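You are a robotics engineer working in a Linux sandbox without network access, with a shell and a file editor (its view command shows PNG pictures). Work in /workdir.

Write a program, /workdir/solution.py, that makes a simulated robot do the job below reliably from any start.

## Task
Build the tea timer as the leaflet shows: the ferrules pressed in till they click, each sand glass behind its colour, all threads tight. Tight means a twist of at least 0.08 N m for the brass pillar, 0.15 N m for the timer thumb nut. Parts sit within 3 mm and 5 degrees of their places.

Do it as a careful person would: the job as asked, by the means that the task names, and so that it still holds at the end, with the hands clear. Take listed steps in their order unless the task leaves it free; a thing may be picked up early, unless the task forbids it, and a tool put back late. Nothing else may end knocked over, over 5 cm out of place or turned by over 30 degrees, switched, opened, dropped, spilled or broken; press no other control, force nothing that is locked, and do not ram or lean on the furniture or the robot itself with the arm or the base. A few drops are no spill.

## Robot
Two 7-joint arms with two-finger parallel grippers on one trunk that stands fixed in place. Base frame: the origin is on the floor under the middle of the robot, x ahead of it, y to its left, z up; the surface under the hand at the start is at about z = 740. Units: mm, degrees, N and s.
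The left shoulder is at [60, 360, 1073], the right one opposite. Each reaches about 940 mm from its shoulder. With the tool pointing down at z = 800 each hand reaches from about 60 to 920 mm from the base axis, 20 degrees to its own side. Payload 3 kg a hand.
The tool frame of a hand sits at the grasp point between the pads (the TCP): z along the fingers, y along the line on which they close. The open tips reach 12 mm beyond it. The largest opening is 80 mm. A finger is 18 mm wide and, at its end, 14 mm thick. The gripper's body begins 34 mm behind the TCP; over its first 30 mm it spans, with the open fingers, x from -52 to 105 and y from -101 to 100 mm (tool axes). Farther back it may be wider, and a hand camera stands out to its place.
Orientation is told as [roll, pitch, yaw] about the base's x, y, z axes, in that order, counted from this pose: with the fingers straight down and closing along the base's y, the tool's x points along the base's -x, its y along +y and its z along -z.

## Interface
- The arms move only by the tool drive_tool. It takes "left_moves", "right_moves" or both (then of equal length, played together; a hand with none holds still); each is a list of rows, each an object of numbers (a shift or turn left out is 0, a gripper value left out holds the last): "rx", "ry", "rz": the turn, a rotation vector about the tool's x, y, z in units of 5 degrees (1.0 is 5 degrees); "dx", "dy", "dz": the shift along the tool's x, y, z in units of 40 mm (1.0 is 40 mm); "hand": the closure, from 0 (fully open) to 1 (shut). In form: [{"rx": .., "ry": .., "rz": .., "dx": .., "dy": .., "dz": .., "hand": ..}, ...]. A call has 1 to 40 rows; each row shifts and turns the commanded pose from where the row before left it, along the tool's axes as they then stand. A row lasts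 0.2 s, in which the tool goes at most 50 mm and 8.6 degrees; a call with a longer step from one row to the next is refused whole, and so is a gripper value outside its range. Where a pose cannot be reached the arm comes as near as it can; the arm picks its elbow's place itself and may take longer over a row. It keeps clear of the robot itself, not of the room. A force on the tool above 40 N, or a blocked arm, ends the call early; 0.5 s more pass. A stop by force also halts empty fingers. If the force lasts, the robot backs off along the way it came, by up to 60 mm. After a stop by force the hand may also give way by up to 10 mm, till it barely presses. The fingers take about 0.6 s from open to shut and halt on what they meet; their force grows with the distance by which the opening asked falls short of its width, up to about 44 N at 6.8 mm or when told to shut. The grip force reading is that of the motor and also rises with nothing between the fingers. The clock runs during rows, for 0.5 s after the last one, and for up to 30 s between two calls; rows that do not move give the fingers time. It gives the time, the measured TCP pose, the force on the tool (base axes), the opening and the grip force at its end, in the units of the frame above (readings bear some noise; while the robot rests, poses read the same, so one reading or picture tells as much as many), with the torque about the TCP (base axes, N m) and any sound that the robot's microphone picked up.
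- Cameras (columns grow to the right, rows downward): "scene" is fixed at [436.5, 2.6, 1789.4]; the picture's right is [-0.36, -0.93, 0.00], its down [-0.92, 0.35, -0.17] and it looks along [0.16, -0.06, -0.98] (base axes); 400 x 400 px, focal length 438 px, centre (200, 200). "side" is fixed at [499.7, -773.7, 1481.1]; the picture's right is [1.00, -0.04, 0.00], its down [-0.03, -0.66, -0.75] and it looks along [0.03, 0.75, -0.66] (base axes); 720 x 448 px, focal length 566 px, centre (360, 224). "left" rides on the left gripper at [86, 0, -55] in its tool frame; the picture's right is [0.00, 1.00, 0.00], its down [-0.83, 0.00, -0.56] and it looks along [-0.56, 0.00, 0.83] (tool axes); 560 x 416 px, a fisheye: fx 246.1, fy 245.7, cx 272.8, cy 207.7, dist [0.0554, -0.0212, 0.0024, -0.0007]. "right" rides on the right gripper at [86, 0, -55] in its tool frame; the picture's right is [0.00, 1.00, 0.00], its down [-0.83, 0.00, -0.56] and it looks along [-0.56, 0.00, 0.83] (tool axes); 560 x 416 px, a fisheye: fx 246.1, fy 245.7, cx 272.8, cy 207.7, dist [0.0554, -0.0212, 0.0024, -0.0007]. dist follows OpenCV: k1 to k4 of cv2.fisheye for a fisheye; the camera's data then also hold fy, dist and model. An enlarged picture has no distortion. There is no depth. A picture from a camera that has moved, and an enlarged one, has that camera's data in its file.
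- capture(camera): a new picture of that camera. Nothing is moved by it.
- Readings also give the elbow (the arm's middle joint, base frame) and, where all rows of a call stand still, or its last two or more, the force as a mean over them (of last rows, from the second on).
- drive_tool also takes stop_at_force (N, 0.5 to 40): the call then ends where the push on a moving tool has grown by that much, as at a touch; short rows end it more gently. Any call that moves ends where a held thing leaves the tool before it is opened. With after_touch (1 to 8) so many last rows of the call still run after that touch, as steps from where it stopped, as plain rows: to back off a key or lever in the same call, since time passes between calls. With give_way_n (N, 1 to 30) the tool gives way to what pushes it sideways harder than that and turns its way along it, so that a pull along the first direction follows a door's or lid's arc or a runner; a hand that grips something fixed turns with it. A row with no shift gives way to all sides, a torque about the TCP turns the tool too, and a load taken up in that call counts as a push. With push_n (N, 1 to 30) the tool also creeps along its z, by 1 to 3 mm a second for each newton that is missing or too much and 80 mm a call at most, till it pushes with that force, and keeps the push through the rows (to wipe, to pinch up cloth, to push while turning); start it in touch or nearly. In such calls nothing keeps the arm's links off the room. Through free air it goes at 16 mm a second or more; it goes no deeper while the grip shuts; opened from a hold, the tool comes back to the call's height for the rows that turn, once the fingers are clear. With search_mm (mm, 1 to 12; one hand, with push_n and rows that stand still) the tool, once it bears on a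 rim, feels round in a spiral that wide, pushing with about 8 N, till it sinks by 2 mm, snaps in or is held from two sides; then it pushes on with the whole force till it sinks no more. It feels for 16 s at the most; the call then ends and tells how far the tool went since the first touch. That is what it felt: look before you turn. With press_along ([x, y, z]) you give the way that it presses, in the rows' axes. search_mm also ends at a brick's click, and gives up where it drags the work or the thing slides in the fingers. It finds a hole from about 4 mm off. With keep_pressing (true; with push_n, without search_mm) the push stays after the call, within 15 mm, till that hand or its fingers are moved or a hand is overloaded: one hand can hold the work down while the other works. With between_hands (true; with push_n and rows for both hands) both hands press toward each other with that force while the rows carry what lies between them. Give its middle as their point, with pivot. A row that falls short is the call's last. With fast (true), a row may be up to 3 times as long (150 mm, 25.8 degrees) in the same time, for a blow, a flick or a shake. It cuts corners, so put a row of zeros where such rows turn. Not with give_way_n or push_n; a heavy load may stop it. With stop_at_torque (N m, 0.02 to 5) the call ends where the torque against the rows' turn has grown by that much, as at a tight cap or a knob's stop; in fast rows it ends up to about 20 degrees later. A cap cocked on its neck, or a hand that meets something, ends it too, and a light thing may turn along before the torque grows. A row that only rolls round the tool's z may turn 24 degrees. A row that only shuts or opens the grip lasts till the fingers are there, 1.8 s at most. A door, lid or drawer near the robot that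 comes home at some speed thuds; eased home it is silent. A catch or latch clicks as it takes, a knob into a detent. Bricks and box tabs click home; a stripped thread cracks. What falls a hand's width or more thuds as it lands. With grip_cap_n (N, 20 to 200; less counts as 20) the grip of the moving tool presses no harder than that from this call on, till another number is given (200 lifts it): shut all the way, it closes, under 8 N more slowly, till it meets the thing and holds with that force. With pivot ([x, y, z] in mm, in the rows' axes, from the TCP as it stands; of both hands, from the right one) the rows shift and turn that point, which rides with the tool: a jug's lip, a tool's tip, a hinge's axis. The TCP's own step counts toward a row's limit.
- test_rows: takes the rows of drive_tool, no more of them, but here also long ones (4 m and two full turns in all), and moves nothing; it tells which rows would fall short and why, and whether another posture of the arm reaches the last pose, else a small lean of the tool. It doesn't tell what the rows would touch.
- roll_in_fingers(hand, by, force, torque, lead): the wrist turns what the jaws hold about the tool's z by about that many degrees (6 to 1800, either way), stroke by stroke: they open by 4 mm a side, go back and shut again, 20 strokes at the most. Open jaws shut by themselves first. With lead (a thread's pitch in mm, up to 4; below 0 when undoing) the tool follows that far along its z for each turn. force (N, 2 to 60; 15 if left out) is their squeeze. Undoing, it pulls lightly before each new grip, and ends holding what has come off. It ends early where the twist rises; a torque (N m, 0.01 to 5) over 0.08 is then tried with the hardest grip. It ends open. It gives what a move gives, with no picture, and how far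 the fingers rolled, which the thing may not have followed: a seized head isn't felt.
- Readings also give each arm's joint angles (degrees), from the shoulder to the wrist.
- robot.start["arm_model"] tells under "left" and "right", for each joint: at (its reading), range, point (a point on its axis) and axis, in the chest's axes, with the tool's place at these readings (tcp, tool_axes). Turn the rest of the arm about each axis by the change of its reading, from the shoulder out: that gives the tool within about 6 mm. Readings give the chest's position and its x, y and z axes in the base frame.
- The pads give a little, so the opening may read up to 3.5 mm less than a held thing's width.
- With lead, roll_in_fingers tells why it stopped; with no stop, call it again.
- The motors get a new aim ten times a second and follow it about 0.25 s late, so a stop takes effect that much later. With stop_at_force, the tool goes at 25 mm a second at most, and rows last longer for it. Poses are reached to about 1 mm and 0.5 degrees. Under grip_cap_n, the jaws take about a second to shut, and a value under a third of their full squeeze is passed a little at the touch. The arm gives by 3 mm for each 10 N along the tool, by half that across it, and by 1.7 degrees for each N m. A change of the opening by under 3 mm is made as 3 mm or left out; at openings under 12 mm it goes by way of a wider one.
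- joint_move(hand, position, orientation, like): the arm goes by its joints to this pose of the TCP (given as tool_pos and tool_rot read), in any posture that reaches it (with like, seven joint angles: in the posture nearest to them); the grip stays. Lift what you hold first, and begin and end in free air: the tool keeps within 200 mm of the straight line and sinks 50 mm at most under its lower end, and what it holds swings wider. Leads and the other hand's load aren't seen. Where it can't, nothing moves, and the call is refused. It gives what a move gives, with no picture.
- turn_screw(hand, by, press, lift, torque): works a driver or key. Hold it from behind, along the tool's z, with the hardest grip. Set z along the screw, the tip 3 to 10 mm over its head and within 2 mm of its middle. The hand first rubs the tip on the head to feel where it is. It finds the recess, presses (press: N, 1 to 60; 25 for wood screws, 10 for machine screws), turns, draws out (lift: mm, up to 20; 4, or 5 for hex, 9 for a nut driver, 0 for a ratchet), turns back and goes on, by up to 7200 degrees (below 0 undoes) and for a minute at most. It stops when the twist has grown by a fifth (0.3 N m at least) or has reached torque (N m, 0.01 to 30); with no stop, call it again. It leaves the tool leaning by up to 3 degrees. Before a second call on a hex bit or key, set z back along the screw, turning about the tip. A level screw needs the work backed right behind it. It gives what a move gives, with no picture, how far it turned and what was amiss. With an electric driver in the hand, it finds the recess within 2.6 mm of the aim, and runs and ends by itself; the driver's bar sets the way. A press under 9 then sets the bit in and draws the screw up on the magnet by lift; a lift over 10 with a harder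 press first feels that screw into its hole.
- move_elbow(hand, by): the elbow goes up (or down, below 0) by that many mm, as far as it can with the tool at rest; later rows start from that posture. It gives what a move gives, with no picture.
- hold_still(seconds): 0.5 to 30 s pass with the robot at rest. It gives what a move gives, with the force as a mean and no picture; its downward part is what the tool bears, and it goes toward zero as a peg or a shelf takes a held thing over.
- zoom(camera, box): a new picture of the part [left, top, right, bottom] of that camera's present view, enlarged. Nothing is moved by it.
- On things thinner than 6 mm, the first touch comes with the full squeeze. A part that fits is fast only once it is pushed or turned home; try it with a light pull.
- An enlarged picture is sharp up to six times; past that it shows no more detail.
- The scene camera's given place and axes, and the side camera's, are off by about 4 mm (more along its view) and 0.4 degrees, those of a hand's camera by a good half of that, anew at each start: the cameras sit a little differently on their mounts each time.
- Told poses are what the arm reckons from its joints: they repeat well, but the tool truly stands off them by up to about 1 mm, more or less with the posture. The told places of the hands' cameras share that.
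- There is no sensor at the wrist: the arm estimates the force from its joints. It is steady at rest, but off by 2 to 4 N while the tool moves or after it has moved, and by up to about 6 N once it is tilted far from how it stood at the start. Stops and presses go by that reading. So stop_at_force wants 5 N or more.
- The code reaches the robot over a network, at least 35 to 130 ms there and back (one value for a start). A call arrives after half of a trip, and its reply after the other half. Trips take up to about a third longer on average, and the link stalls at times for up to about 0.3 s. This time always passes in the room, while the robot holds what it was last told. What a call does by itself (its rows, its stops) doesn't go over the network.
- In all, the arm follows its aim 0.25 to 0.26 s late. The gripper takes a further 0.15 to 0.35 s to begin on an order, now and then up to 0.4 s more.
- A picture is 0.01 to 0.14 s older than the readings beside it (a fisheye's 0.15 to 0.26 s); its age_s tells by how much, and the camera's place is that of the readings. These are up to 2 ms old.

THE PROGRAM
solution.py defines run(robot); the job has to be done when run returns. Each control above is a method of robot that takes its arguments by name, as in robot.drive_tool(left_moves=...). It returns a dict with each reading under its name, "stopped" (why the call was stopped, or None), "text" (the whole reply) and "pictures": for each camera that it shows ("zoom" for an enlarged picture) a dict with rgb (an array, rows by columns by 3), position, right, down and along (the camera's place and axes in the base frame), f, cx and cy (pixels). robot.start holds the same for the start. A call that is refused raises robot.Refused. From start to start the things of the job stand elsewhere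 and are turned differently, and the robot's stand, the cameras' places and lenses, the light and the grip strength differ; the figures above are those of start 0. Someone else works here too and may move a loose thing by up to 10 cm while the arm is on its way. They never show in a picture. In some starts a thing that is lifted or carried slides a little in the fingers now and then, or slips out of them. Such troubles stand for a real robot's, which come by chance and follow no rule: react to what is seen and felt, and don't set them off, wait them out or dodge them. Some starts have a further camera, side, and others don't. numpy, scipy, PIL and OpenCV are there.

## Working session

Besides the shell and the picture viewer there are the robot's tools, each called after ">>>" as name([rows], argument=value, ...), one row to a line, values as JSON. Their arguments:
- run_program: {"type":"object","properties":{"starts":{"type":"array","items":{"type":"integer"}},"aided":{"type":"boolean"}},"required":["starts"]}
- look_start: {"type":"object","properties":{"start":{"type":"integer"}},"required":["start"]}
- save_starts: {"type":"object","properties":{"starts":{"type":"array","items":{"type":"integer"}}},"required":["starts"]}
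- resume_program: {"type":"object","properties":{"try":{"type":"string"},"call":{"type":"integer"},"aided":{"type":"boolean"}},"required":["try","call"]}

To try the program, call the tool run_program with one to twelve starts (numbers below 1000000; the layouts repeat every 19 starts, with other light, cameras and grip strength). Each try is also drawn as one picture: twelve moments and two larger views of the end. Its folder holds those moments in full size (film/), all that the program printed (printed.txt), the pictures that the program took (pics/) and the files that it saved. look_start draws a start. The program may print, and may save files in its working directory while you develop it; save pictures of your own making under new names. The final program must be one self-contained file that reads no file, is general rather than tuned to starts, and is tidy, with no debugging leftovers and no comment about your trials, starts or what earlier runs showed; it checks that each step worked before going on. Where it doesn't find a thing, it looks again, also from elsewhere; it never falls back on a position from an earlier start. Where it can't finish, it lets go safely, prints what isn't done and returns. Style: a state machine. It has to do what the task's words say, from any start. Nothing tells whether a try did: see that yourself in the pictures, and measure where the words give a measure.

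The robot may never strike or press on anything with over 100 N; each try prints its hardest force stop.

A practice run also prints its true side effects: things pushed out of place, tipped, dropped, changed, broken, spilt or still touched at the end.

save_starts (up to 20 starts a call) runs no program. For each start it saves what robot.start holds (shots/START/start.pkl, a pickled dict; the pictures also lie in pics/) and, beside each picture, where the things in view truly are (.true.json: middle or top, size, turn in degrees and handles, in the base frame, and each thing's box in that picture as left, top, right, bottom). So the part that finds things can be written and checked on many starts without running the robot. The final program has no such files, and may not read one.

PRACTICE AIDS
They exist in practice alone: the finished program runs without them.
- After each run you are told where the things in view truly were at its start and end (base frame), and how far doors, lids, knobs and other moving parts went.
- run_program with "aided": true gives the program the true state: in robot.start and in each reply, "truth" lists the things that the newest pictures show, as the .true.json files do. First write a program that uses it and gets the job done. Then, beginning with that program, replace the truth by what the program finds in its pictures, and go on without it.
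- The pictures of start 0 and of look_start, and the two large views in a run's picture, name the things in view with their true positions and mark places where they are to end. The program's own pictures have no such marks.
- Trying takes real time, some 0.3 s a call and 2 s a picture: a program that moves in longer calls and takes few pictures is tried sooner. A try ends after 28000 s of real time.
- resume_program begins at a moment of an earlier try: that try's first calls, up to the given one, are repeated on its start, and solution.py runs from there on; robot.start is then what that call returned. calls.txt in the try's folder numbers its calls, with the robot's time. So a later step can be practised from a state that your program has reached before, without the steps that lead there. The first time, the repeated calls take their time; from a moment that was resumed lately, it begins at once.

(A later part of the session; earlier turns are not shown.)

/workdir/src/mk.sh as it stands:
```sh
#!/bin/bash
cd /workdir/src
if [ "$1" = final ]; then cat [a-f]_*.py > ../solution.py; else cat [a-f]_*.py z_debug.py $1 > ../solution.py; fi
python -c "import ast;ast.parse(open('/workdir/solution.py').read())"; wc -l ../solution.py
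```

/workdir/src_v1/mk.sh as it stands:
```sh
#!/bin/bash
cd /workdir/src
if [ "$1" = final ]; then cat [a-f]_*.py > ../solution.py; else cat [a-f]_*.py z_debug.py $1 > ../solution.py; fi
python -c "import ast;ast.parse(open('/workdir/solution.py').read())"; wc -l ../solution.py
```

```bash
cd /workdir; src/mk.sh; cat src/d_arm.py src/e_plan.py
```

```text
1764 ../solution.py


# ---------------------------------------------------------------- the arms

CLEAR_HEIGHT = 915.0  # at this height of the TCP, the upright hand passes over everything


class Trouble(Exception):
    """A step did not go as planned."""


def tool_axes(angles):
    return Rotation.from_euler("xyz", angles, degrees=True).as_matrix() @ TOOL_DOWN


def tool_angles(axes, yaw):
    """Roll, pitch and yaw of the tool, with the yaw counted on from the given one."""
    angles = Rotation.from_matrix(axes @ TOOL_DOWN).as_euler("xyz", degrees=True)
    angles[2] = yaw + wrap(angles[2] - yaw)
    return angles


def rows_between(start, end, step, swing):
    """Rows from one pose (place and angles) to another, of at most `step` mm and `swing` degrees."""
    count = max(1, math.ceil(np.linalg.norm(end[0] - start[0]) / step),
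                math.ceil(np.abs(end[1] - start[1]).sum() / swing))
    path = zip(np.linspace(start[0], end[0], count + 1), tool_axes(np.linspace(start[1], end[1], count + 1)))
    values = [np.r_[(p1 - p0) @ r0 / 40, turn_vector(r0.T @ r1) / 5] for (p0, r0), (p1, r1) in itertools.pairwise(path)]
    return [dict(zip(("dx", "dy", "dz", "rx", "ry", "rz"), row.tolist())) for row in values]


def closure(opening):
    return 1 - min(opening, 80) / 80


class Arm:
    """One arm with its gripper and camera. Each move is reckoned from the measured pose."""

    def __init__(self, robot, side):
        self.robot, self.side = robot, side
        self.sign = 1 if side == "left" else -1
        start = robot.start
        self.shoulder = (np.array(start["chest position"])
                         + np.array(start["arm_model"][side]["point"][1]) @ np.array(start["chest axes"]))
        self.mount, self.calibrated, self.white = np.zeros(6), False, None
        self.clicks, self.shut = 0, False
        self.setbacks = []  # the places and yaws at which something went wrong in the present step
        self.read(start)
        self.aim, self.aim_angles = self.place, self.angles
        self.lens = Camera(start["pictures"][side])
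        self.lens.eye = (self.lens.eye - self.place) @ self.axes
        self.lens.axes = self.lens.axes @ self.axes

    def read(self, reply):
        self.place = np.array(reply[self.side + "_tool_pos"], float)
        self.axes = tool_axes(reply[self.side + "_tool_rot"])
        wrist = reply[self.side + "_joint angles"][6]
        self.angles = tool_angles(self.axes, heading(self.place - self.shoulder) + self.sign * wrist)
        self.gap = reply[self.side + "_finger_gap"]
        self.clicks += sum(line.startswith("heard") and ("snap" in line or "click" in line)
                           for line in reply["text"].splitlines())
        return reply

    @property
    def holds(self):
        return self.shut and self.gap > 3

    def drive(self, rows, **options):
        """Plays rows; returns why they were stopped, or None."""
        for first in range(0, len(rows), 40):
            reply = self.robot.drive_tool(**{self.side + "_moves": rows[first:first + 40]}, **options)
            stopped = self.read(reply)["stopped"]
            if stopped and "left the tool" in stopped:
                raise Trouble(f"the part slipped out of the {self.side} hand")
            if stopped:
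                return stopped
        return None

    def move(self, place, angles=None, step=35.0, opening=None, **options):
        """Goes in a straight line; returns why it was stopped, or None."""
        self.aim = np.array(place, float)
        self.aim_angles = self.aim_angles if angles is None else np.array(angles, float)
        rows = rows_between((self.place, self.angles), (self.aim, self.aim_angles), step, 8)
        if opening is not None:
            rows[0]["hand"], self.shut = closure(opening), False
        return self.drive(rows, **options)

    def go(self, place, angles=None, **options):
        """A move through free air, which has to arrive."""
        for _ in range(2):
            stopped = self.move(place, angles, **options)
            if stopped:
                raise Trouble(f"the {self.side} arm was stopped: {stopped}")
            if np.linalg.norm(self.place - place) < 5:
                return
        raise Trouble(f"the {self.side} arm did not arrive")

    def rise(self, height, step=35.0):
        """Goes straight up to a height, if it is lower."""
        if self.place[2] < height - 3:
            self.go(at_height(self.place, height), self.angles, step=step)

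    def travel(self, place, angles, opening=None):
        """Goes up to the height of `place` first, then across."""
        self.rise(place[2])
        self.go(place, angles, opening=opening)

    def lower(self, place, angles=None):
        """A move near other things, which ends at a touch."""
        if self.move(place, angles, step=5, stop_at_force=9):
            self.go(place, angles, step=3, stop_at_force=7)

    def feel_down(self, height, force=6.0, step=1.5):
        """Sinks slowly to a height; returns whether something stopped it."""
        return bool(self.move(at_height(self.aim, height), step=step, stop_at_force=force))

    def land(self, height):
        """Sinks till the hand is stopped at about this height, or twice at the same greater one."""
        before = math.inf
        while height + 1.5 < self.place[2] < before - 1:
            before = self.place[2]
            self.feel_down(height - 3)

    def reaches(self, *poses):
        """Whether the arm can go through these poses (place and angles) from where it is."""
        path = itertools.pairwise([(self.place, self.angles), *poses])
        rows = [row for start, end in path for row in rows_between(start, end, 200, 45)]
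        return "every row is in reach" in self.robot.test_rows(**{self.side + "_moves": rows})["text"]

    def fingers(self, opening, squeeze=200.0):
        self.shut = opening == 0
        self.drive([{"hand": closure(opening)}, {}], grip_cap_n=squeeze)

    def roll(self, angle, torque):
        """Screws by strokes; returns how far the fingers rolled, and whether the twist was reached."""
        reply = self.read(self.robot.roll_in_fingers(hand=self.side, by=angle, force=20, torque=torque,
                                                     lead=math.copysign(1, angle)))
        self.shut, self.aim, self.aim_angles = False, self.place, self.angles
        return reply["fingers rolled"], "torque asked" in (reply["stopped"] or "")

    def look(self, points=None, margin=0.0):
        """The hand camera's whole picture, or an enlarged one of these points."""
        self.drive([{}])
        if points is None:
            picture = self.robot.capture(camera=self.side)["pictures"][self.side]
        else:
            local = (points - self.place) @ self.axes
            pixels = self.lens.project(local)
            extra = (margin * self.lens.f[0] / np.linalg.norm(local - self.lens.eye, axis=1))[:, None]
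            low, high = (pixels - extra).min(0), (pixels + extra).max(0)
            half = np.clip((high - low).max() / 2, 46, self.lens.size.min() / 2 - 1)
            middle = np.clip((low + high) / 2, half + 0.5, self.lens.size - half - 0.5)
            box = np.r_[middle - half, middle + half].tolist()
            picture = self.robot.zoom(camera=self.side, box=box)["pictures"]["zoom"]
        view = View(picture, self.white, (self.place, self.axes, self.gap)).remount(self.mount)
        self.white = view.white
        return view

    def look_round(self, points, margin, tour, stand_off=0.0):
        """Looks at the points from each height and wrist angle of the tour."""
        middle, views = points.mean(0), []
        for height, wrist in tour:
            yaw = heading(middle - self.shoulder) + self.sign * wrist
            out = (middle - stand_off * about_z(yaw)[:, 0] - self.shoulder) * [1, 1, 0]
            spot = self.shoulder + unit(out) * np.clip(np.linalg.norm(out), 350, 750)
            angles = [0, 0, heading(out) + self.sign * np.clip(self.sign * (yaw - heading(out)), -185, 100)]
            self.travel(at_height(spot, max(height, CLEAR_HEIGHT)), angles, opening=80)
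            if height < CLEAR_HEIGHT:
                self.lower(at_height(spot, height))
            views.append(self.look(points, margin))
        return views

    def park(self):
        self.rise(CLEAR_HEIGHT + 30)
        self.go([420, 520 * self.sign, 1030], [0, 0, 0])


# ---------------------------------------------------------------- planning

LEAST_REACH, EASY_REACH, FULL_REACH = 235.0, 665.0, 702.0  # from the shoulder to the wrist
BASE_REACH = 840.0   # an arm works on the base only if that stands this near to its shoulder
FINGER_PLAY = 14.0   # how much wider than a part the fingers open round it
TIP_ROOM = 17.5      # the least height of a tilted hand's TCP above what the part lies on
LOOK_RISE = 75.0     # how far above its grip a standing part is looked at
HOVER = 15.0         # how far above its slot a held part waits while the base is looked at
CARRY_HEIGHT = 903.0  # the hand and what it holds travel above this
SOCKET_GRIP = 60.5   # the opening at which the fingertips fit into the outer sockets
TIGHT_SPOT = 30.0    # a cost above this calls for another way
BY_WAY_OF_TABLE = 200.0  # the cost of a grasp with which a part can only be moved, not fitted


def hand_boxes(opening):
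    """The hand as boxes (low and high corner) in the tool's axes."""
    boxes = [[(-52, -16, -82), (-30, 16, -45)], [(72, -14, -86), (112, 14, -48)],
             [(28, -5, -100), (80, 5, -68)], [(-48, -48, -260), (48, 48, -110)]]
    for x, low, high in ((20, -50, -34), (24, -70, -50), (29, -115, -70)):
        boxes.append([(-x, -102, low), (x, 102, high)])
    y = opening / 2
    for width, low, high in ((14, -22, 12), (25, -34, -22)):
        boxes += [[(-9, y, low), (9, y + width, high)], [(-9, -y - width, low), (9, -y, high)]]
    return np.array(boxes, float)


def hand_depth(axes, opening):
    """How far the hand reaches below its TCP."""
    return -(hand_boxes(opening) * axes[..., None, None, 2, :]).min(-2).sum(-1).min(-1)


def cloud(things):
    """Points of the room that things take. What lies under a raised part counts too: a hand cannot come down to it."""
    return np.vstack([np.zeros((0, 3))] + [
        thing.points() - depth * UP for thing in things
        for depth in np.arange(0, max(thing.place[2] - 770, 1) if thing.kind.grip else 1, 14.0)])


def crowding(places, axes, opening, obstacles):
    """For each pose of the hand, a cost of being near things; infinite for touching them."""
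    spread = 150 + np.ptp(places, axis=0).max() + 130 * np.abs(axes[:, :2, 2]).max()
    near = obstacles[np.linalg.norm((obstacles - places.mean(0))[:, :2], axis=1) < spread]
    local = (near[near[:, 2] > places[:, 2].min() - 60] - places[:, None]) @ axes
    cost = np.where(places[:, 2] - hand_depth(axes, opening) < TABLE + 0.5, np.inf, 0.0)
    for low, high in hand_boxes(opening):
        outside = np.maximum(np.abs(local - (low + high) / 2) - (high - low) / 2, 0)
        gap = np.sqrt((outside ** 2).sum(-1).min(-1, initial=1e4))
        cost += np.where(gap < 2.0, np.inf, 12 * np.exp(-gap / 4))
    return cost


def straining(arm, places, axes, yaws):
    """For each pose, a cost of being near the arm's limits or like one that failed; infinite beyond the limits."""
    out = places - arm.shoulder
    x, y, z = np.einsum("nij,ni->jn", axes, out)
    distance = np.hypot(z - 207, np.hypot(x, y) - 88)
    roughly = yaws - np.degrees(np.arctan2(out[:, 1], out[:, 0]))
    wrist = arm.sign * (roughly + wrap(np.degrees(np.arctan2(-y, -x)) - roughly))
    allowed = (distance < FULL_REACH) & (distance > LEAST_REACH) & (wrist > -192) & (wrist < 102)
    cost = np.maximum(distance - EASY_REACH, 0) / 8 + np.abs(wrist + 20) / 300
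    for place, yaw in arm.setbacks:
        cost += 12 * (np.linalg.norm((places - place)[:, :2], axis=1) < 25) * (np.abs(wrap(yaws - yaw)) < 25)
    return np.where(allowed, cost, np.inf)


def hiding(places, axes, targets, obstacles):
    """For each pose of the hand, a cost of the targets that its camera cannot see."""
    eyes, count = places + axes @ [86.0, 0.0, -55.0], 0
    for target in targets:
        near = obstacles - target
        near = near[(near[:, 2] > 3) & (np.linalg.norm(near, axis=1) < 220)]
        along = unit(eyes - target) @ near.T
        count = count + ((along > 0) & ((near ** 2).sum(1) - along ** 2 < 10.0 ** 2)).any(1)
    return 1.5 * count ** 2


@dataclass
class Hold:
    """How a part sits in a hand: its foot and its axes, in the tool's axes."""
    foot: np.ndarray
    axes: np.ndarray

    @classmethod
    def planned(cls, kind, tilt=0.0, shift=0.0):
        level = tool_axes([0, -tilt, 0])
        return cls(-np.array([shift, 0, kind.grip]) @ level, level.T)

    def poses(self, thing, yaws):
        """The tool's places and axes that hold the part as `thing` stands, at about these yaws."""
        spin = yaws - thing.yaw
        if thing.kind.period:
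            spin = spin - wrap(spin, thing.kind.period)
        axes = thing.axes @ about_z(spin) @ self.axes.T
        return thing.place - axes @ self.foot, axes

    def pose(self, thing, yaw):
        place, axes = self.poses(thing, yaw)
        return place, tool_angles(axes, yaw)


@dataclass
class Plan:
    """An arm's pose and opening for taking hold of a thing, and the hold that comes of it."""
    cost: float
    arm: Arm
    thing: Thing
    hold: Hold
    place: np.ndarray
    angles: np.ndarray
    opening: float

    def follow(self, thing):
        """Moves the grasp to where the thing has turned out to be."""
        self.thing.place, self.thing.axes = thing.place, thing.axes
        self.place, self.angles = self.hold.pose(thing, self.angles[2])


def plan_hold(arm, hold, thing, others, looks=(), play=FINGER_PLAY):
    """The best way for an arm to hold `thing` where it stands; its cost is infinite if there is none.

    Each of the `looks` is a rise of the hand, points to be seen from there, and further things in the way.
    """
    period, opening, obstacles = thing.kind.period, thing.kind.width + play, cloud(others)
    yaws = thing.yaw + (np.arange(-3, 4) * period if period else np.arange(-460, 461, 5.0))
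    places, axes = hold.poses(thing, yaws)
    cost = straining(arm, places, axes, yaws) + 3 * overexposed(arm.white)
    able = np.isfinite(cost)
    if able.any():
        cost[able] += crowding(places[able], axes[able], opening, obstacles)
        for rise, sights, screens in looks:
            cost[able] += hiding(places[able] + rise * UP, axes[able], sights, np.vstack([obstacles, cloud(screens)]))
    return Plan(cost.min(), arm, thing, hold, *hold.pose(thing, yaws[cost.argmin()]), opening)


def plan_slot(arm, hold, step, base, others):
    """The best way to hold a part in its slot, with the dots in view on the way down."""
    looks = [(height - step.landed, base.to_room(DOT_PLACES), [step.on(base, height)] * (step.name != "bar"))
             for height in (CARRY_HEIGHT, step.entry + HOVER)]
    plan = plan_hold(arm, hold, step.on(base, step.landed), others, looks)
    plan.cost += 0 if apart(arm.shoulder, base.place) < BASE_REACH else math.inf
    return plan


def cheapest(plans):
    return min((plan for plan in plans if plan.cost < math.inf), key=lambda plan: plan.cost, default=None)


def plan_transfer(arms, step, base, loose, fitted):
    """The best part, arm and grasp for a step, or None. The tool tilts only if it has to."""
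    parts, plans = [thing for thing in loose if thing.name == step.name], []
    parts = [thing for thing in parts if thing.examined] or parts  # a stray one may be in the way
    for play, tilt in itertools.product((FINGER_PLAY, 7), (0, 12, -12, 22, -22, 32, -32)):
        for thing, arm in itertools.product(parts, arms):
            others = [t for t in loose if t is not thing] + [base] + fitted
            for shift in (0, 25, -25, 50, -50) if thing.kind.period else (0,):
                hold = Hold.planned(thing.kind, tilt, shift)
                plan = plan_hold(arm, hold, thing, others, [(LOOK_RISE, thing.middle[None], [])], play)
                plan.cost += abs(tilt) / 4 + abs(shift) / 8 + 2 * (FINGER_PLAY - play)
                if plan.cost < min((p.cost for p in plans), default=math.inf):
                    plan.cost += min(plan_slot(arm, hold, step, base, others).cost, BY_WAY_OF_TABLE)
                    plans.append(plan)
        if plans and cheapest(plans).cost < TIGHT_SPOT:
            break
    return cheapest(plans)


def plan_visit(arms, step, base, others):
    """The best way to work on a part in its slot from straight above, or None; earlier arms come first."""
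    part = step.on(base, step.landed)
    top = part.to_room(part.kind.height * UP)
    sights = np.vstack([base.to_room(DOT_PLACES), top])
    handle = Thing("nut", top, part.axes) if part.kind.period else part  # the bar is only looked at, from any side
    plans = [plan_hold(arm, Hold.planned(handle.kind), handle, others, [(LOOK_RISE, sights, [part])])
             for arm in arms if apart(arm.shoulder, base.place) < BASE_REACH]
    for rank, plan in enumerate(plans):
        plan.cost += 1.5 * rank
    return cheapest(plans)


def rescue_ways(thing):
    """Yaw and tilt of a hand that takes a fallen part, the swing that then rights it (or none), and how far
    along the part from its middle it is taken."""
    kind, along, lean = thing.kind, heading(thing.axes[:, 2]), thing.lean
    all_round = np.arange(0, 360, 15.0)
    if kind.slender:
        swing, yaws, shifts = min(lean, 100), (along, along + 180), (0, -18, 18, -36, 36)
        ways = [(along, more - swing / 2, swing, kind.grip - kind.height / 2) for more in (0, -5, 5)]
    else:
        swing, yaws, shifts = min(lean, 74), along + all_round, (0,)
        ways = [way for yaw in (all_round if lean > 170 else [along])
                for way in ((yaw, -swing * 50 / 74, swing, 0), (yaw + 180, swing * 24 / 74, -swing, 0))]
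    return ways + list(itertools.product(yaws, (0, -20, 20, -35, 35), [0], shifts))


def plan_rescues(arms, thing, others):
    """Ways to right a fallen part, or else to bring it into the open; best first.

    The hold of each tells how the part is to be set down.
    """
    kind, obstacles, plans = thing.kind, cloud(others), []
    body = thing.points() - thing.middle
    for (yaw, tilt, swing, shift), higher, play in itertools.product(rescue_ways(thing), (0, 3, 6), (FINGER_PLAY, 6)):
        axes, stance = tool_axes([0, -tilt, yaw]), tool_axes([0, -tilt - swing, yaw])
        below = (body @ axes @ stance.T)[:, 2].min()
        before, after = TIP_ROOM + body[:, 2].min() + higher, TIP_ROOM + below
        cos, sin = math.cos(math.radians(swing)), math.sin(math.radians(swing))
        offset = shift * thing.axes[:, 2]
        offset[2] = max(offset[2], before, after * cos) if swing else max(offset[2] + higher, before)
        if swing and not kind.slender:
            offset += max(after - offset[2] * cos, 0) / sin * about_z(yaw)[:, 0]
        place, yaws = thing.middle + offset, wrap(yaw) + np.array([-360, 0, 360])
        opening = np.ptp(body @ axes[:, 1]) + play
        cost = crowding(place[None], axes[None], opening, obstacles)[0] + 4 * higher + 2 * (FINGER_PLAY - play)
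        if not swing:
            cost += 60 + abs(tilt) / 4 + abs(shift) / 5 + abs(wrap(yaw - heading(thing.axes[:, 2]), 180)) / 10
        hold = Hold(below * stance[2] - offset @ axes, stance.T @ about_z(yaw))
        for arm in arms:
            strain = straining(arm, np.tile(place, (3, 1)), np.tile(axes, (3, 1, 1)), yaws)
            angles = np.array([0, -tilt, yaws[strain.argmin()]])
            plans.append(Plan(cost + strain.min() + apart(arm.shoulder, place) / 100,
                              arm, thing, hold, place, angles, opening))
    return sorted((plan for plan in plans if plan.cost < math.inf), key=lambda plan: plan.cost)


def plan_rests(arms, arm, hold, name, others):
    """Ways to set a held part down on the open table, within easy reach of both arms; best first."""
    kind, obstacles = KINDS[name], cloud(others)[:, :2]
    options = []
    for x, y, yaw in grid(np.arange(420, 701, 20.0), np.arange(-340, 341, 20.0), np.arange(0, kind.period or 1, 30.0)):
        thing = Thing(name, np.array([x, y, TABLE]), about_z(yaw), unsure=True)
        line = thing.to_room(np.outer((-1, -0.5, 0, 0.5, 1), [kind.points[:, 0].max(), 0, 0]))[:, None, :2]
        room = np.linalg.norm(obstacles - line, axis=-1).min()
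        near, far = apart(arm.shoulder, thing.place), max(apart(a.shoulder, thing.place) for a in arms)
        if room > 35:
            options.append((max(abs(near - 520) - 60, 0) / 3 + max(far - 700, 0) / 4 - min(room, 110), thing))
    for spare, (_, thing) in itertools.product((3, 12, 30), sorted(options, key=lambda option: option[0])[:40]):
        plan = plan_hold(arm, hold, Thing(name, thing.place + spare * UP, thing.axes), others)
        if plan.cost < TIGHT_SPOT:
            plan.thing, plan.place = thing, plan.place - spare * UP
            yield plan


def can_build(arms, steps, base, loose):
    """Whether every step has room and reach, with the base standing there."""
    loose, fitted = [thing for thing in loose if not thing.unsure], []
    for step in steps:
        if not plan_visit(arms, step, base, loose + [base] + fitted):
            return False
        if any(thing.name == step.name for thing in loose):
            plan = plan_transfer(arms, step, base, loose, fitted)
            if plan is None or plan.cost > TIGHT_SPOT + 8:
                return False
            loose.remove(plan.thing)
        fitted.append(step.on(base))
    return True


def plan_base_move(arms, steps, base, loose):
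    """The nearest place for the base at which the timer can be built.

    Returns the arm, its yaw, the base at its new place and how high to lift it; or None.
    """
    obstacles = cloud(loose)
    moves = grid(np.arange(-240, 100, 12.0), np.arange(-204, 205, 12.0), np.arange(-90, 91, 10.0))
    studs = STUDS @ about_z(base.yaw + moves[:, 2]).transpose(0, 2, 1) + (base.place + moves * [1, 1, 0])[:, None]
    reach = np.min([np.linalg.norm((studs - arm.shoulder)[..., :2], axis=-1) for arm in arms], axis=0)
    moves = moves[reach.max(1) < 765]
    moves = moves[np.argsort(np.hypot(moves[:, 0], moves[:, 1]) + 2 * np.abs(moves[:, 2]))]

    def moved(move):
        return Thing("base", base.place + [move[0], move[1], 0], about_z(move[2]) @ base.axes)

    def top_under(thing, margin):
        local = np.abs((obstacles - thing.place) @ thing.axes)
        return obstacles[(local[:, :2] < np.add((98, 40), margin)).all(1), 2].max(initial=TABLE)

    options = []
    for move in (m for m in moves if top_under(moved(m), 14) == TABLE):
        way = [moved(move * share) for share in np.linspace(0, 1, 9)]
        lift = max(top_under(thing, 5) for thing in way[1:]) - TABLE + 6
        places = np.array([thing.to_room(np.array([0, SLOT_LINE, 27.0])) for thing in way])
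        for arm, side in itertools.product(arms, (-270, -90, 90, 270)) if lift < 32 else ():
            yaws = base.yaw + side + np.linspace(0, move[2], 9)
            axes = about_z(yaws) @ TOOL_DOWN
            cost = straining(arm, places, axes, yaws).max()
            if cost < math.inf:
                cost += crowding(places, axes, SOCKET_GRIP, obstacles).max()
                cost += math.hypot(*move[:2]) + 2 * abs(move[2]) + 40 * (lift > 6)
            if cost < math.inf:
                options.append((cost, arm, yaws[0], way[-1], lift))
        if len(options) > 400:
            break
    tried = []
    for _, arm, yaw, goal, lift in sorted(options, key=lambda option: option[0]):
        if len(tried) < 12 and all(np.abs(goal.to_room(STUDS) - studs).max() > 20 for studs in tried):
            if can_build(arms, steps, goal, loose):
                return arm, yaw, goal, lift
            tried.append(goal.to_room(STUDS))
    return None
```

```bash
cd /workdir; cat src/f_job.py
```

```text
# ---------------------------------------------------------------- the job

class State(enum.Enum):
    SURVEY = enum.auto()
    CALIBRATE = enum.auto()
    MOVE_BASE = enum.auto()
    CHOOSE = enum.auto()
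    EXAMINE = enum.auto()
    RESCUE = enum.auto()
    FIND = enum.auto()
    GRASP = enum.auto()
    ALIGN = enum.auto()
    INSERT = enum.auto()
    INSPECT = enum.auto()
    SCREW = enum.auto()
    PRESS = enum.auto()
    RECOVER = enum.auto()
    FINISH = enum.auto()
    END = enum.auto()


SURVEY_SPOTS = ((430, 260), (680, 300), (600, 40))
MOST_TROUBLES = 10  # in one step of the leaflet
MOST_STATES = 120   # in one step of the leaflet
# Where a part is tried beside its slot's middle, along the tool's x and y. The camera is least sure of x.
BESIDE = sorted(grid(np.arange(-3, 4.0), 0.9 * np.arange(-2, 3)), key=lambda p: math.hypot(p[0], 1.5 * p[1]))[1:21]


class Builder:
    """The state machine: each state is a method that returns the next state."""

    def __init__(self, robot):
        self.robot = robot
        self.arms = [Arm(robot, side) for side in ("right", "left")]
        self.steps = leaflet_steps()
        self.base, self.loose, self.shunned = None, [], []
        self.arm = self.plan = self.hold = self.stray = None
        self.surveys = self.base_moves = self.troubles = self.states = self.misses = self.clicks = 0
        self.fastened = self.in_slot = False

    def run(self):
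        state = State.SURVEY
        while state is not State.END:
            self.states += 1
            try:
                following = getattr(self, state.name.lower())()
            except (Trouble, self.robot.Refused) as trouble:
                print(f"{state.name.lower()}: {trouble}")
                self.troubles += 1
                following = State.RECOVER
            given_up = self.troubles > MOST_TROUBLES or self.states > MOST_STATES
            state = State.END if state is State.FINISH else State.FINISH if given_up else following

    # What is known

    @property
    def step(self):
        return next((step for step in self.steps if not step.done), None)

    def fitted(self, base=None):
        return [step.on(base or self.base) for step in self.steps if step.done]

    def others(self, thing=None):
        return [t for t in self.loose if t is not thing] + [self.base] + self.fitted()

    def held(self):
        arm = self.arm
        return Thing(self.plan.thing.name, arm.place + arm.axes @ self.hold.foot, arm.axes @ self.hold.axes)

    def carry_height(self, angles):
        """The TCP's height at which the hand and its load pass over everything while turning to these angles."""
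        path = tool_axes(np.linspace(self.arm.angles, angles, 5))
        depth = hand_depth(path, self.arm.gap).max()
        if self.hold is not None:
            depth = max(depth, -(path[:, 2] @ self.hold.foot).min())
        return CARRY_HEIGHT + depth

    # Shared moves

    def use(self, arm):
        """Gives the table to one arm."""
        if self.arm not in (None, arm):
            self.arm.park()
        self.arm = arm

    def go_above(self, place, angles, opening=None):
        self.arm.travel(at_height(place, max(place[2], self.carry_height(angles))), angles, opening)

    def look_at_plan(self):
        """Brings the open hand to where its camera sees the planned grasp."""
        plan = self.plan
        self.use(plan.arm)
        self.go_above(plan.place + LOOK_RISE * UP, plan.angles, plan.opening)
        self.arm.lower(plan.place + LOOK_RISE * UP)

    def close_in(self):
        """Brings the open hand down round the thing of the plan."""
        self.arm.lower(self.plan.place + 32 * UP, self.plan.angles)
        self.arm.lower(self.plan.place)

    def lift(self):
        self.loose = [thing for thing in self.loose if thing is not self.plan.thing]
        self.arm.rise(self.arm.place[2] + 26, step=4)
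        self.arm.rise(self.carry_height(self.arm.angles), step=20)

    def bring(self, part, yaw):
        """Brings the held part down to stand as `part` does; the second move makes up for the first one's error."""
        arm = self.arm
        place, angles = self.hold.pose(part, yaw)
        arm.lower(place + 5.5 * UP, angles)
        arm.lower(arm.place + part.place - self.held().place, arm.angles)

    def check_grip(self):
        if abs(self.arm.gap - self.plan.thing.kind.width) > 2.2:
            raise Trouble(f"the {self.plan.thing.name} is not in the fingers")

    def let_go(self, play=FINGER_PLAY):
        self.arm.fingers(self.arm.gap + play)
        self.hold = None

    def set_down(self):
        """Stands the held part on the open table."""
        arm, self.in_slot = self.arm, False
        arm.rise(self.carry_height(arm.angles), step=15)
        for plan in plan_rests(self.arms, arm, self.hold, self.plan.thing.name, self.others()):
            above = at_height(plan.place, self.carry_height(plan.angles))
            if arm.reaches((above, plan.angles), (plan.place, plan.angles)):
                self.go_above(plan.place, plan.angles)
                arm.lower(plan.place + 42 * UP)
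                arm.land(plan.place[2] - 1)
                self.let_go(24)
                self.loose.append(plan.thing)
                arm.rise(arm.place[2] + 30, step=6)
                return
        raise Trouble("there is no room to set the part down")

    def free_hand(self):
        """Sets down or lets go of what the working hand has, and raises it."""
        arm = self.arm
        if arm is not None:
            arm.drive([{}] * 3)
            if self.hold is not None and arm.holds:
                self.set_down()
            elif arm.shut:
                self.let_go()
            self.hold = None
            arm.rise(CLEAR_HEIGHT, step=12)

    def measure_base(self, extra=()):
        """Looks at the base from where the hand is; returns the view, which also holds `extra`."""
        view = self.arm.look(np.vstack([self.base.to_room(DOT_PLACES), *extra]), 18)
        base = base_seen(view, self.base)
        if base is None:
            raise Trouble("the base is not where it was")
        self.base = base
        return view

    def sight_base(self):
        """Measures the base from above the slot with the hand still empty, for a part that will hide the dots."""
        slot = plan_slot(self.plan.arm, self.plan.hold, self.step, self.base, self.others())
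        if slot.cost < math.inf:
            self.use(slot.arm)
            self.go_above(slot.place, slot.angles, slot.opening)
            self.measure_base()

    def measure_hold(self):
        """Looks at how the part sits in the fingers."""
        arm = self.arm
        view = arm.look(self.held().points(), 10)
        part = held_seen(view, self.held())
        if part is None:
            raise Trouble(f"the {self.plan.thing.name} is not seen in the hand")
        self.hold = Hold((part.place - arm.place) @ arm.axes, arm.axes.T @ part.axes)

    # States

    def survey(self):
        """Looks over the table from above, each time from other places."""
        shift = 45 * about_z(self.surveys * 137.0)[:, 0] * bool(self.surveys)
        self.surveys += 1
        for arm in self.arms:
            arm.park()
        views = [View(self.robot.capture(camera="scene")["pictures"]["scene"])]
        for arm in self.arms:
            for x, y in SURVEY_SPOTS:
                arm.go(shift + [x, y * arm.sign, 1010], [0, 0, shift[0] / 2], opening=80)
                views.append(arm.look())
            arm.park()
        self.arm = None
        placed = [step for step in self.steps if step.done or self.in_slot and step is self.step]
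        wanted = {name: kind.count - sum(step.name == name for step in placed) for name, kind in KINDS.items()}
        things = find_things(views, wanted, [self.base] + self.loose if self.base else [],
                             lambda base: [step.on(base) for step in placed], self.shunned)
        if not any(thing.name == "base" for thing in things):
            raise Trouble("the base is not seen")
        self.base = next(thing for thing in things if thing.name == "base")
        self.loose = [thing for thing in things if thing is not self.base]
        return State.CALIBRATE

    def calibrate(self):
        """Finds how the camera sits on each hand that can reach the base, from looks at the dots all round."""
        for arm in sorted(self.arms, key=lambda arm: -apart(arm.shoulder, self.base.place)):
            if not arm.calibrated and apart(arm.shoulder, self.base.place) < BASE_REACH + 5:
                dots, near = self.base.to_room(DOT_PLACES), cloud(self.others())
                near = near[np.linalg.norm((near - dots[1])[:, :2], axis=1) < 170]
                low = np.clip(near[:, 2].max() + 25, 850, CLEAR_HEIGHT)
                self.use(arm)
                views = arm.look_round(dots, 24, [(960, 5), (low, 95), (low, 5), (low, -85), (low, -175), (960, -175)])
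                mount, base, error = calibrate(views, self.base)
                if error > 0.5:
                    raise Trouble("the base's dots were not seen clearly")
                arm.mount, arm.calibrated, self.base = mount, True, base
        if self.in_slot:
            return State.INSPECT
        if self.steps[0].done or self.base_moves >= 3 or can_build(self.arms, self.steps, self.base, self.loose):
            return State.CHOOSE
        return State.MOVE_BASE

    def move_base(self):
        """Lifts the base by its outer sockets to where the arms have room and reach."""
        self.base_moves += 1
        move = plan_base_move(self.arms, self.steps, self.base, self.loose)
        if move is None:
            return State.CHOOSE
        arm, yaw, goal, lift = move
        side, middle = yaw - self.base.yaw, np.array([0, SLOT_LINE, 28.0])
        self.use(arm)
        self.go_above(self.base.to_room(middle), [0, 0, yaw], SOCKET_GRIP)
        arm.lower(self.base.to_room(middle) + 50 * UP)
        self.measure_base()
        grip = self.base.to_room(middle)
        arm.lower(grip + 16 * UP, [0, 0, yaw + wrap(self.base.yaw + side - yaw)])
        arm.lower(grip + 10 * UP)
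        arm.feel_down(grip[2] - 4)
        if arm.place[2] > grip[2] + 1:
            raise Trouble("the fingertips missed the sockets")
        arm.go(arm.place + 0.5 * UP)
        arm.fingers(0)
        height = arm.place[2]
        try:
            if abs(arm.gap - 52.3) > 2.5:
                raise Trouble("the base is not in the fingers")
            arm.rise(height + lift + 4, step=4)
            angles = arm.angles + [0, 0, wrap(goal.yaw - self.base.yaw)]
            arm.move(at_height(goal.to_room(middle), arm.aim[2]), angles, step=5, stop_at_force=12)
        finally:
            arm.move(at_height(arm.place, height - 3), [0, 0, arm.angles[2]], step=1.5, stop_at_force=10)
            arm.fingers(SOCKET_GRIP)
        arm.rise(height + 40, step=10)
        return State.SURVEY

    def choose(self):
        """Sees to stray parts first; then plans the next step of the leaflet."""
        if self.step is None:
            return State.FINISH
        self.stray = next((thing for thing in self.loose if thing.unsure or thing.fallen), None)
        if self.stray:
            return State.EXAMINE if self.stray.unsure else State.RESCUE
        self.plan = plan_transfer(self.arms, self.step, self.base, self.loose, self.fitted())
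        if self.plan is None:
            raise Trouble(f"no {self.step.name} is seen within reach")
        self.misses, self.fastened, self.clicks = 0, False, sum(arm.clicks for arm in self.arms)
        return State.FIND

    def examine(self):
        """Looks at a stray part from all round, to learn how it lies."""
        guess = self.stray
        self.use(min(self.arms, key=lambda arm: apart(arm.shoulder, guess.place)
                     - 80 * arm.calibrated + 200 * overexposed(arm.white)))
        height = max(CLEAR_HEIGHT, guess.middle[2] + 150)
        self.loose.remove(guess)
        tour = [(height, wrist) for wrist in (95, 5, -85, -175)]
        views = self.arm.look_round(guess.points(), guess.kind.range + 6, tour, stand_off=64)
        thing = examine_views(views, guess, self.others())
        if thing is None:
            self.shunned.append(guess.middle)
            raise Trouble(f"no {guess.name} lies where one was thought to be")
        self.loose.append(thing)
        return State.CHOOSE

    def rescue(self):
        """Takes a fallen part with a tilted hand, and sets it down with the hand tilted the other way."""
        thing = self.stray
        for plan in plan_rescues(self.arms, thing, self.others(thing))[:30]:
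            self.use(plan.arm)
            self.arm.rise(CLEAR_HEIGHT)
            above = at_height(plan.place, max(plan.place[2] + 32, self.carry_height(plan.angles)))
            if self.arm.reaches((above, plan.angles), (plan.place, plan.angles)):
                break
        else:
            self.loose.remove(thing)
            raise Trouble(f"the fallen {thing.name} cannot be reached")
        self.plan, thing.unsure = plan, True
        self.arm.travel(above, plan.angles, plan.opening)
        self.close_in()
        self.arm.fingers(0, thing.kind.squeeze)
        if not self.arm.holds:
            raise Trouble(f"the fallen {thing.name} is not in the fingers")
        self.hold = plan.hold
        upright = (self.arm.axes @ plan.hold.axes)[:, 2] @ thing.axes[:, 2] > 0.99
        self.lift()
        if upright and thing.kind.slender:
            self.measure_hold()
        self.set_down()
        return State.CHOOSE

    def find(self):
        """Goes above the part and measures where it stands."""
        guess = self.plan.thing
        if guess.name == "bar":
            self.sight_base()
        self.look_at_plan()
        thing = standing_seen(self.arm.look(guess.points(), 22), guess)
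        if thing is None:
            guess.unsure = True
            return State.CHOOSE
        moved = apart(thing.place, guess.place)
        self.plan.follow(thing)
        return State.CHOOSE if moved > 9 else State.GRASP

    def grasp(self):
        """Takes the part and lifts it clear."""
        arm, plan = self.arm, self.plan
        self.close_in()
        foot = (plan.thing.place - arm.place) @ arm.axes * [1, 0, 1]
        arm.fingers(0, plan.thing.kind.squeeze)
        self.check_grip()
        self.hold = Hold(foot, plan.hold.axes)
        self.lift()
        self.check_grip()
        return State.ALIGN

    def align(self):
        """Carries the part above its slot, and measures both."""
        arm, step = self.arm, self.step
        slot = plan_slot(arm, self.hold, step, self.base, self.others())
        if slot.cost == math.inf:
            raise Trouble(f"this arm cannot bring the {step.name} to its slot")
        above, self.plan.angles = step.on(self.base, CARRY_HEIGHT), slot.angles
        if step.name == "bar":
            across = self.base.axes[:, 1]
            above.place += math.copysign(70, (arm.shoulder - above.place) @ across) * across
        self.go_above(*self.hold.pose(above, slot.angles[2]))
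        self.check_grip()
        if step.name != "bar":
            self.measure_base()
        elif not glasses_seen(arm.look(cloud(self.fitted())), self.base):
            raise Trouble("the base is not where it was")
        self.measure_hold()
        self.in_slot = True
        if step.name == "bar":
            self.go_above(*self.hold.pose(step.on(self.base, CARRY_HEIGHT), slot.angles[2]))
        arm.lower(*self.hold.pose(step.on(self.base, step.entry + HOVER), slot.angles[2]))
        if step.name != "bar":
            self.measure_base()
        return State.INSERT

    def insert(self):
        """Lets the part down into its slot; tries again beside it where it stops on the rim."""
        arm, step, yaw = self.arm, self.step, self.plan.angles[2]
        full = step.entry - step.landed
        for beside in [(0, 0)] + BESIDE[self.misses:self.misses + 4]:
            part = step.on(self.base, step.entry + 3.5)
            part.place += about_z(yaw)[:, :2] @ beside
            self.bring(part, yaw)
            bottom = arm.place[2] - self.held().place[2] + step.landed
            arm.land(bottom)
            self.check_grip()
            if arm.place[2] - bottom < max(full - 3.5, full / 2):
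                self.let_go()
                return State.INSPECT
            arm.rise(bottom + full + HOVER, step=4)
        self.misses += 4
        if self.misses >= len(BESIDE):
            raise Trouble(f"the {step.name} does not go into its slot")
        return State.ALIGN

    def inspect(self):
        """Looks at the part in its slot, and decides what it still needs."""
        step = self.step
        plan = plan_visit(sorted(self.arms, key=lambda arm: arm is not self.arm), step, self.base, self.others())
        if plan is None:
            raise Trouble(f"the {step.name}'s slot is out of reach")
        self.plan = plan
        self.look_at_plan()
        part = sunk_seen(self.measure_base([step.on(self.base).points()]), step, self.base)
        if part is None:
            self.in_slot = False
            raise Trouble(f"the {step.name} is not in its slot")
        if part.place[2] > step.landed + 2.5:
            self.in_slot, part.unsure = False, True
            self.loose.append(part)
            return State.CHOOSE
        plan.follow(step.on(self.base, part.place[2]))
        if step.torque and (not self.fastened or part.place[2] > step.home + 2.8):
            return State.SCREW
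        if step.home < step.landed and not self.fastened:
            return State.PRESS
        step.done, self.in_slot, self.troubles, self.states = True, False, 0, 0
        for arm in self.arms:
            arm.setbacks.clear()
        print(f"{step.name} fitted")
        return State.CHOOSE

    def screw(self):
        """Turns a pillar or a nut down till it is tight; one that got tight too high is first turned back."""
        arm, step = self.arm, self.step
        self.close_in()
        arm.fingers(0)
        self.check_grip()
        if self.fastened:
            self.troubles += 1
            arm.roll(-540, 2 * step.torque)
        self.fastened, left = False, 360 * (step.landed - step.home + 2.5)
        while left > 0 and not self.fastened:
            rolled, self.fastened = arm.roll(1800, step.torque)
            left -= max(rolled, 200)
        if not self.fastened:
            raise Trouble(f"the {step.name} does not get tight")
        return State.INSPECT

    def press(self):
        """Presses a ferrule with the shut fingertips, harder each time, till it clicks."""
        arm, step = self.arm, self.step
        top = step.on(self.base, step.landed + KINDS[step.name].height + 12).place
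        arm.fingers(0)
        arm.lower(top + 32 * UP)
        arm.lower(top + 4 * UP)
        for force, pace in ((25, 1.5), (38, 2.0), (40, 5.0)):
            if not self.fastened:
                arm.feel_down(top[2] - 22, force, pace)
                arm.go(top + 4 * UP, step=5)
            self.fastened = sum(arm.clicks for arm in self.arms) > self.clicks
        if not self.fastened:
            raise Trouble("the ferrule did not click")
        return State.INSPECT

    def recover(self):
        """Notes where it went wrong and frees the hand, so that the table can be looked over anew."""
        if self.arm is not None:
            self.arm.setbacks.append((self.arm.aim, self.arm.aim_angles[2]))
        self.free_hand()
        return State.SURVEY

    def finish(self):
        """Tells what is left undone, and takes the hands away."""
        undone = [step.name for step in self.steps if not step.done]
        print("not done: " + ", ".join(undone) if undone else "the tea timer is built")
        self.free_hand()
        for arm in self.arms:
            arm.park()
        return State.END


def run(robot):
    Builder(robot).run()
```

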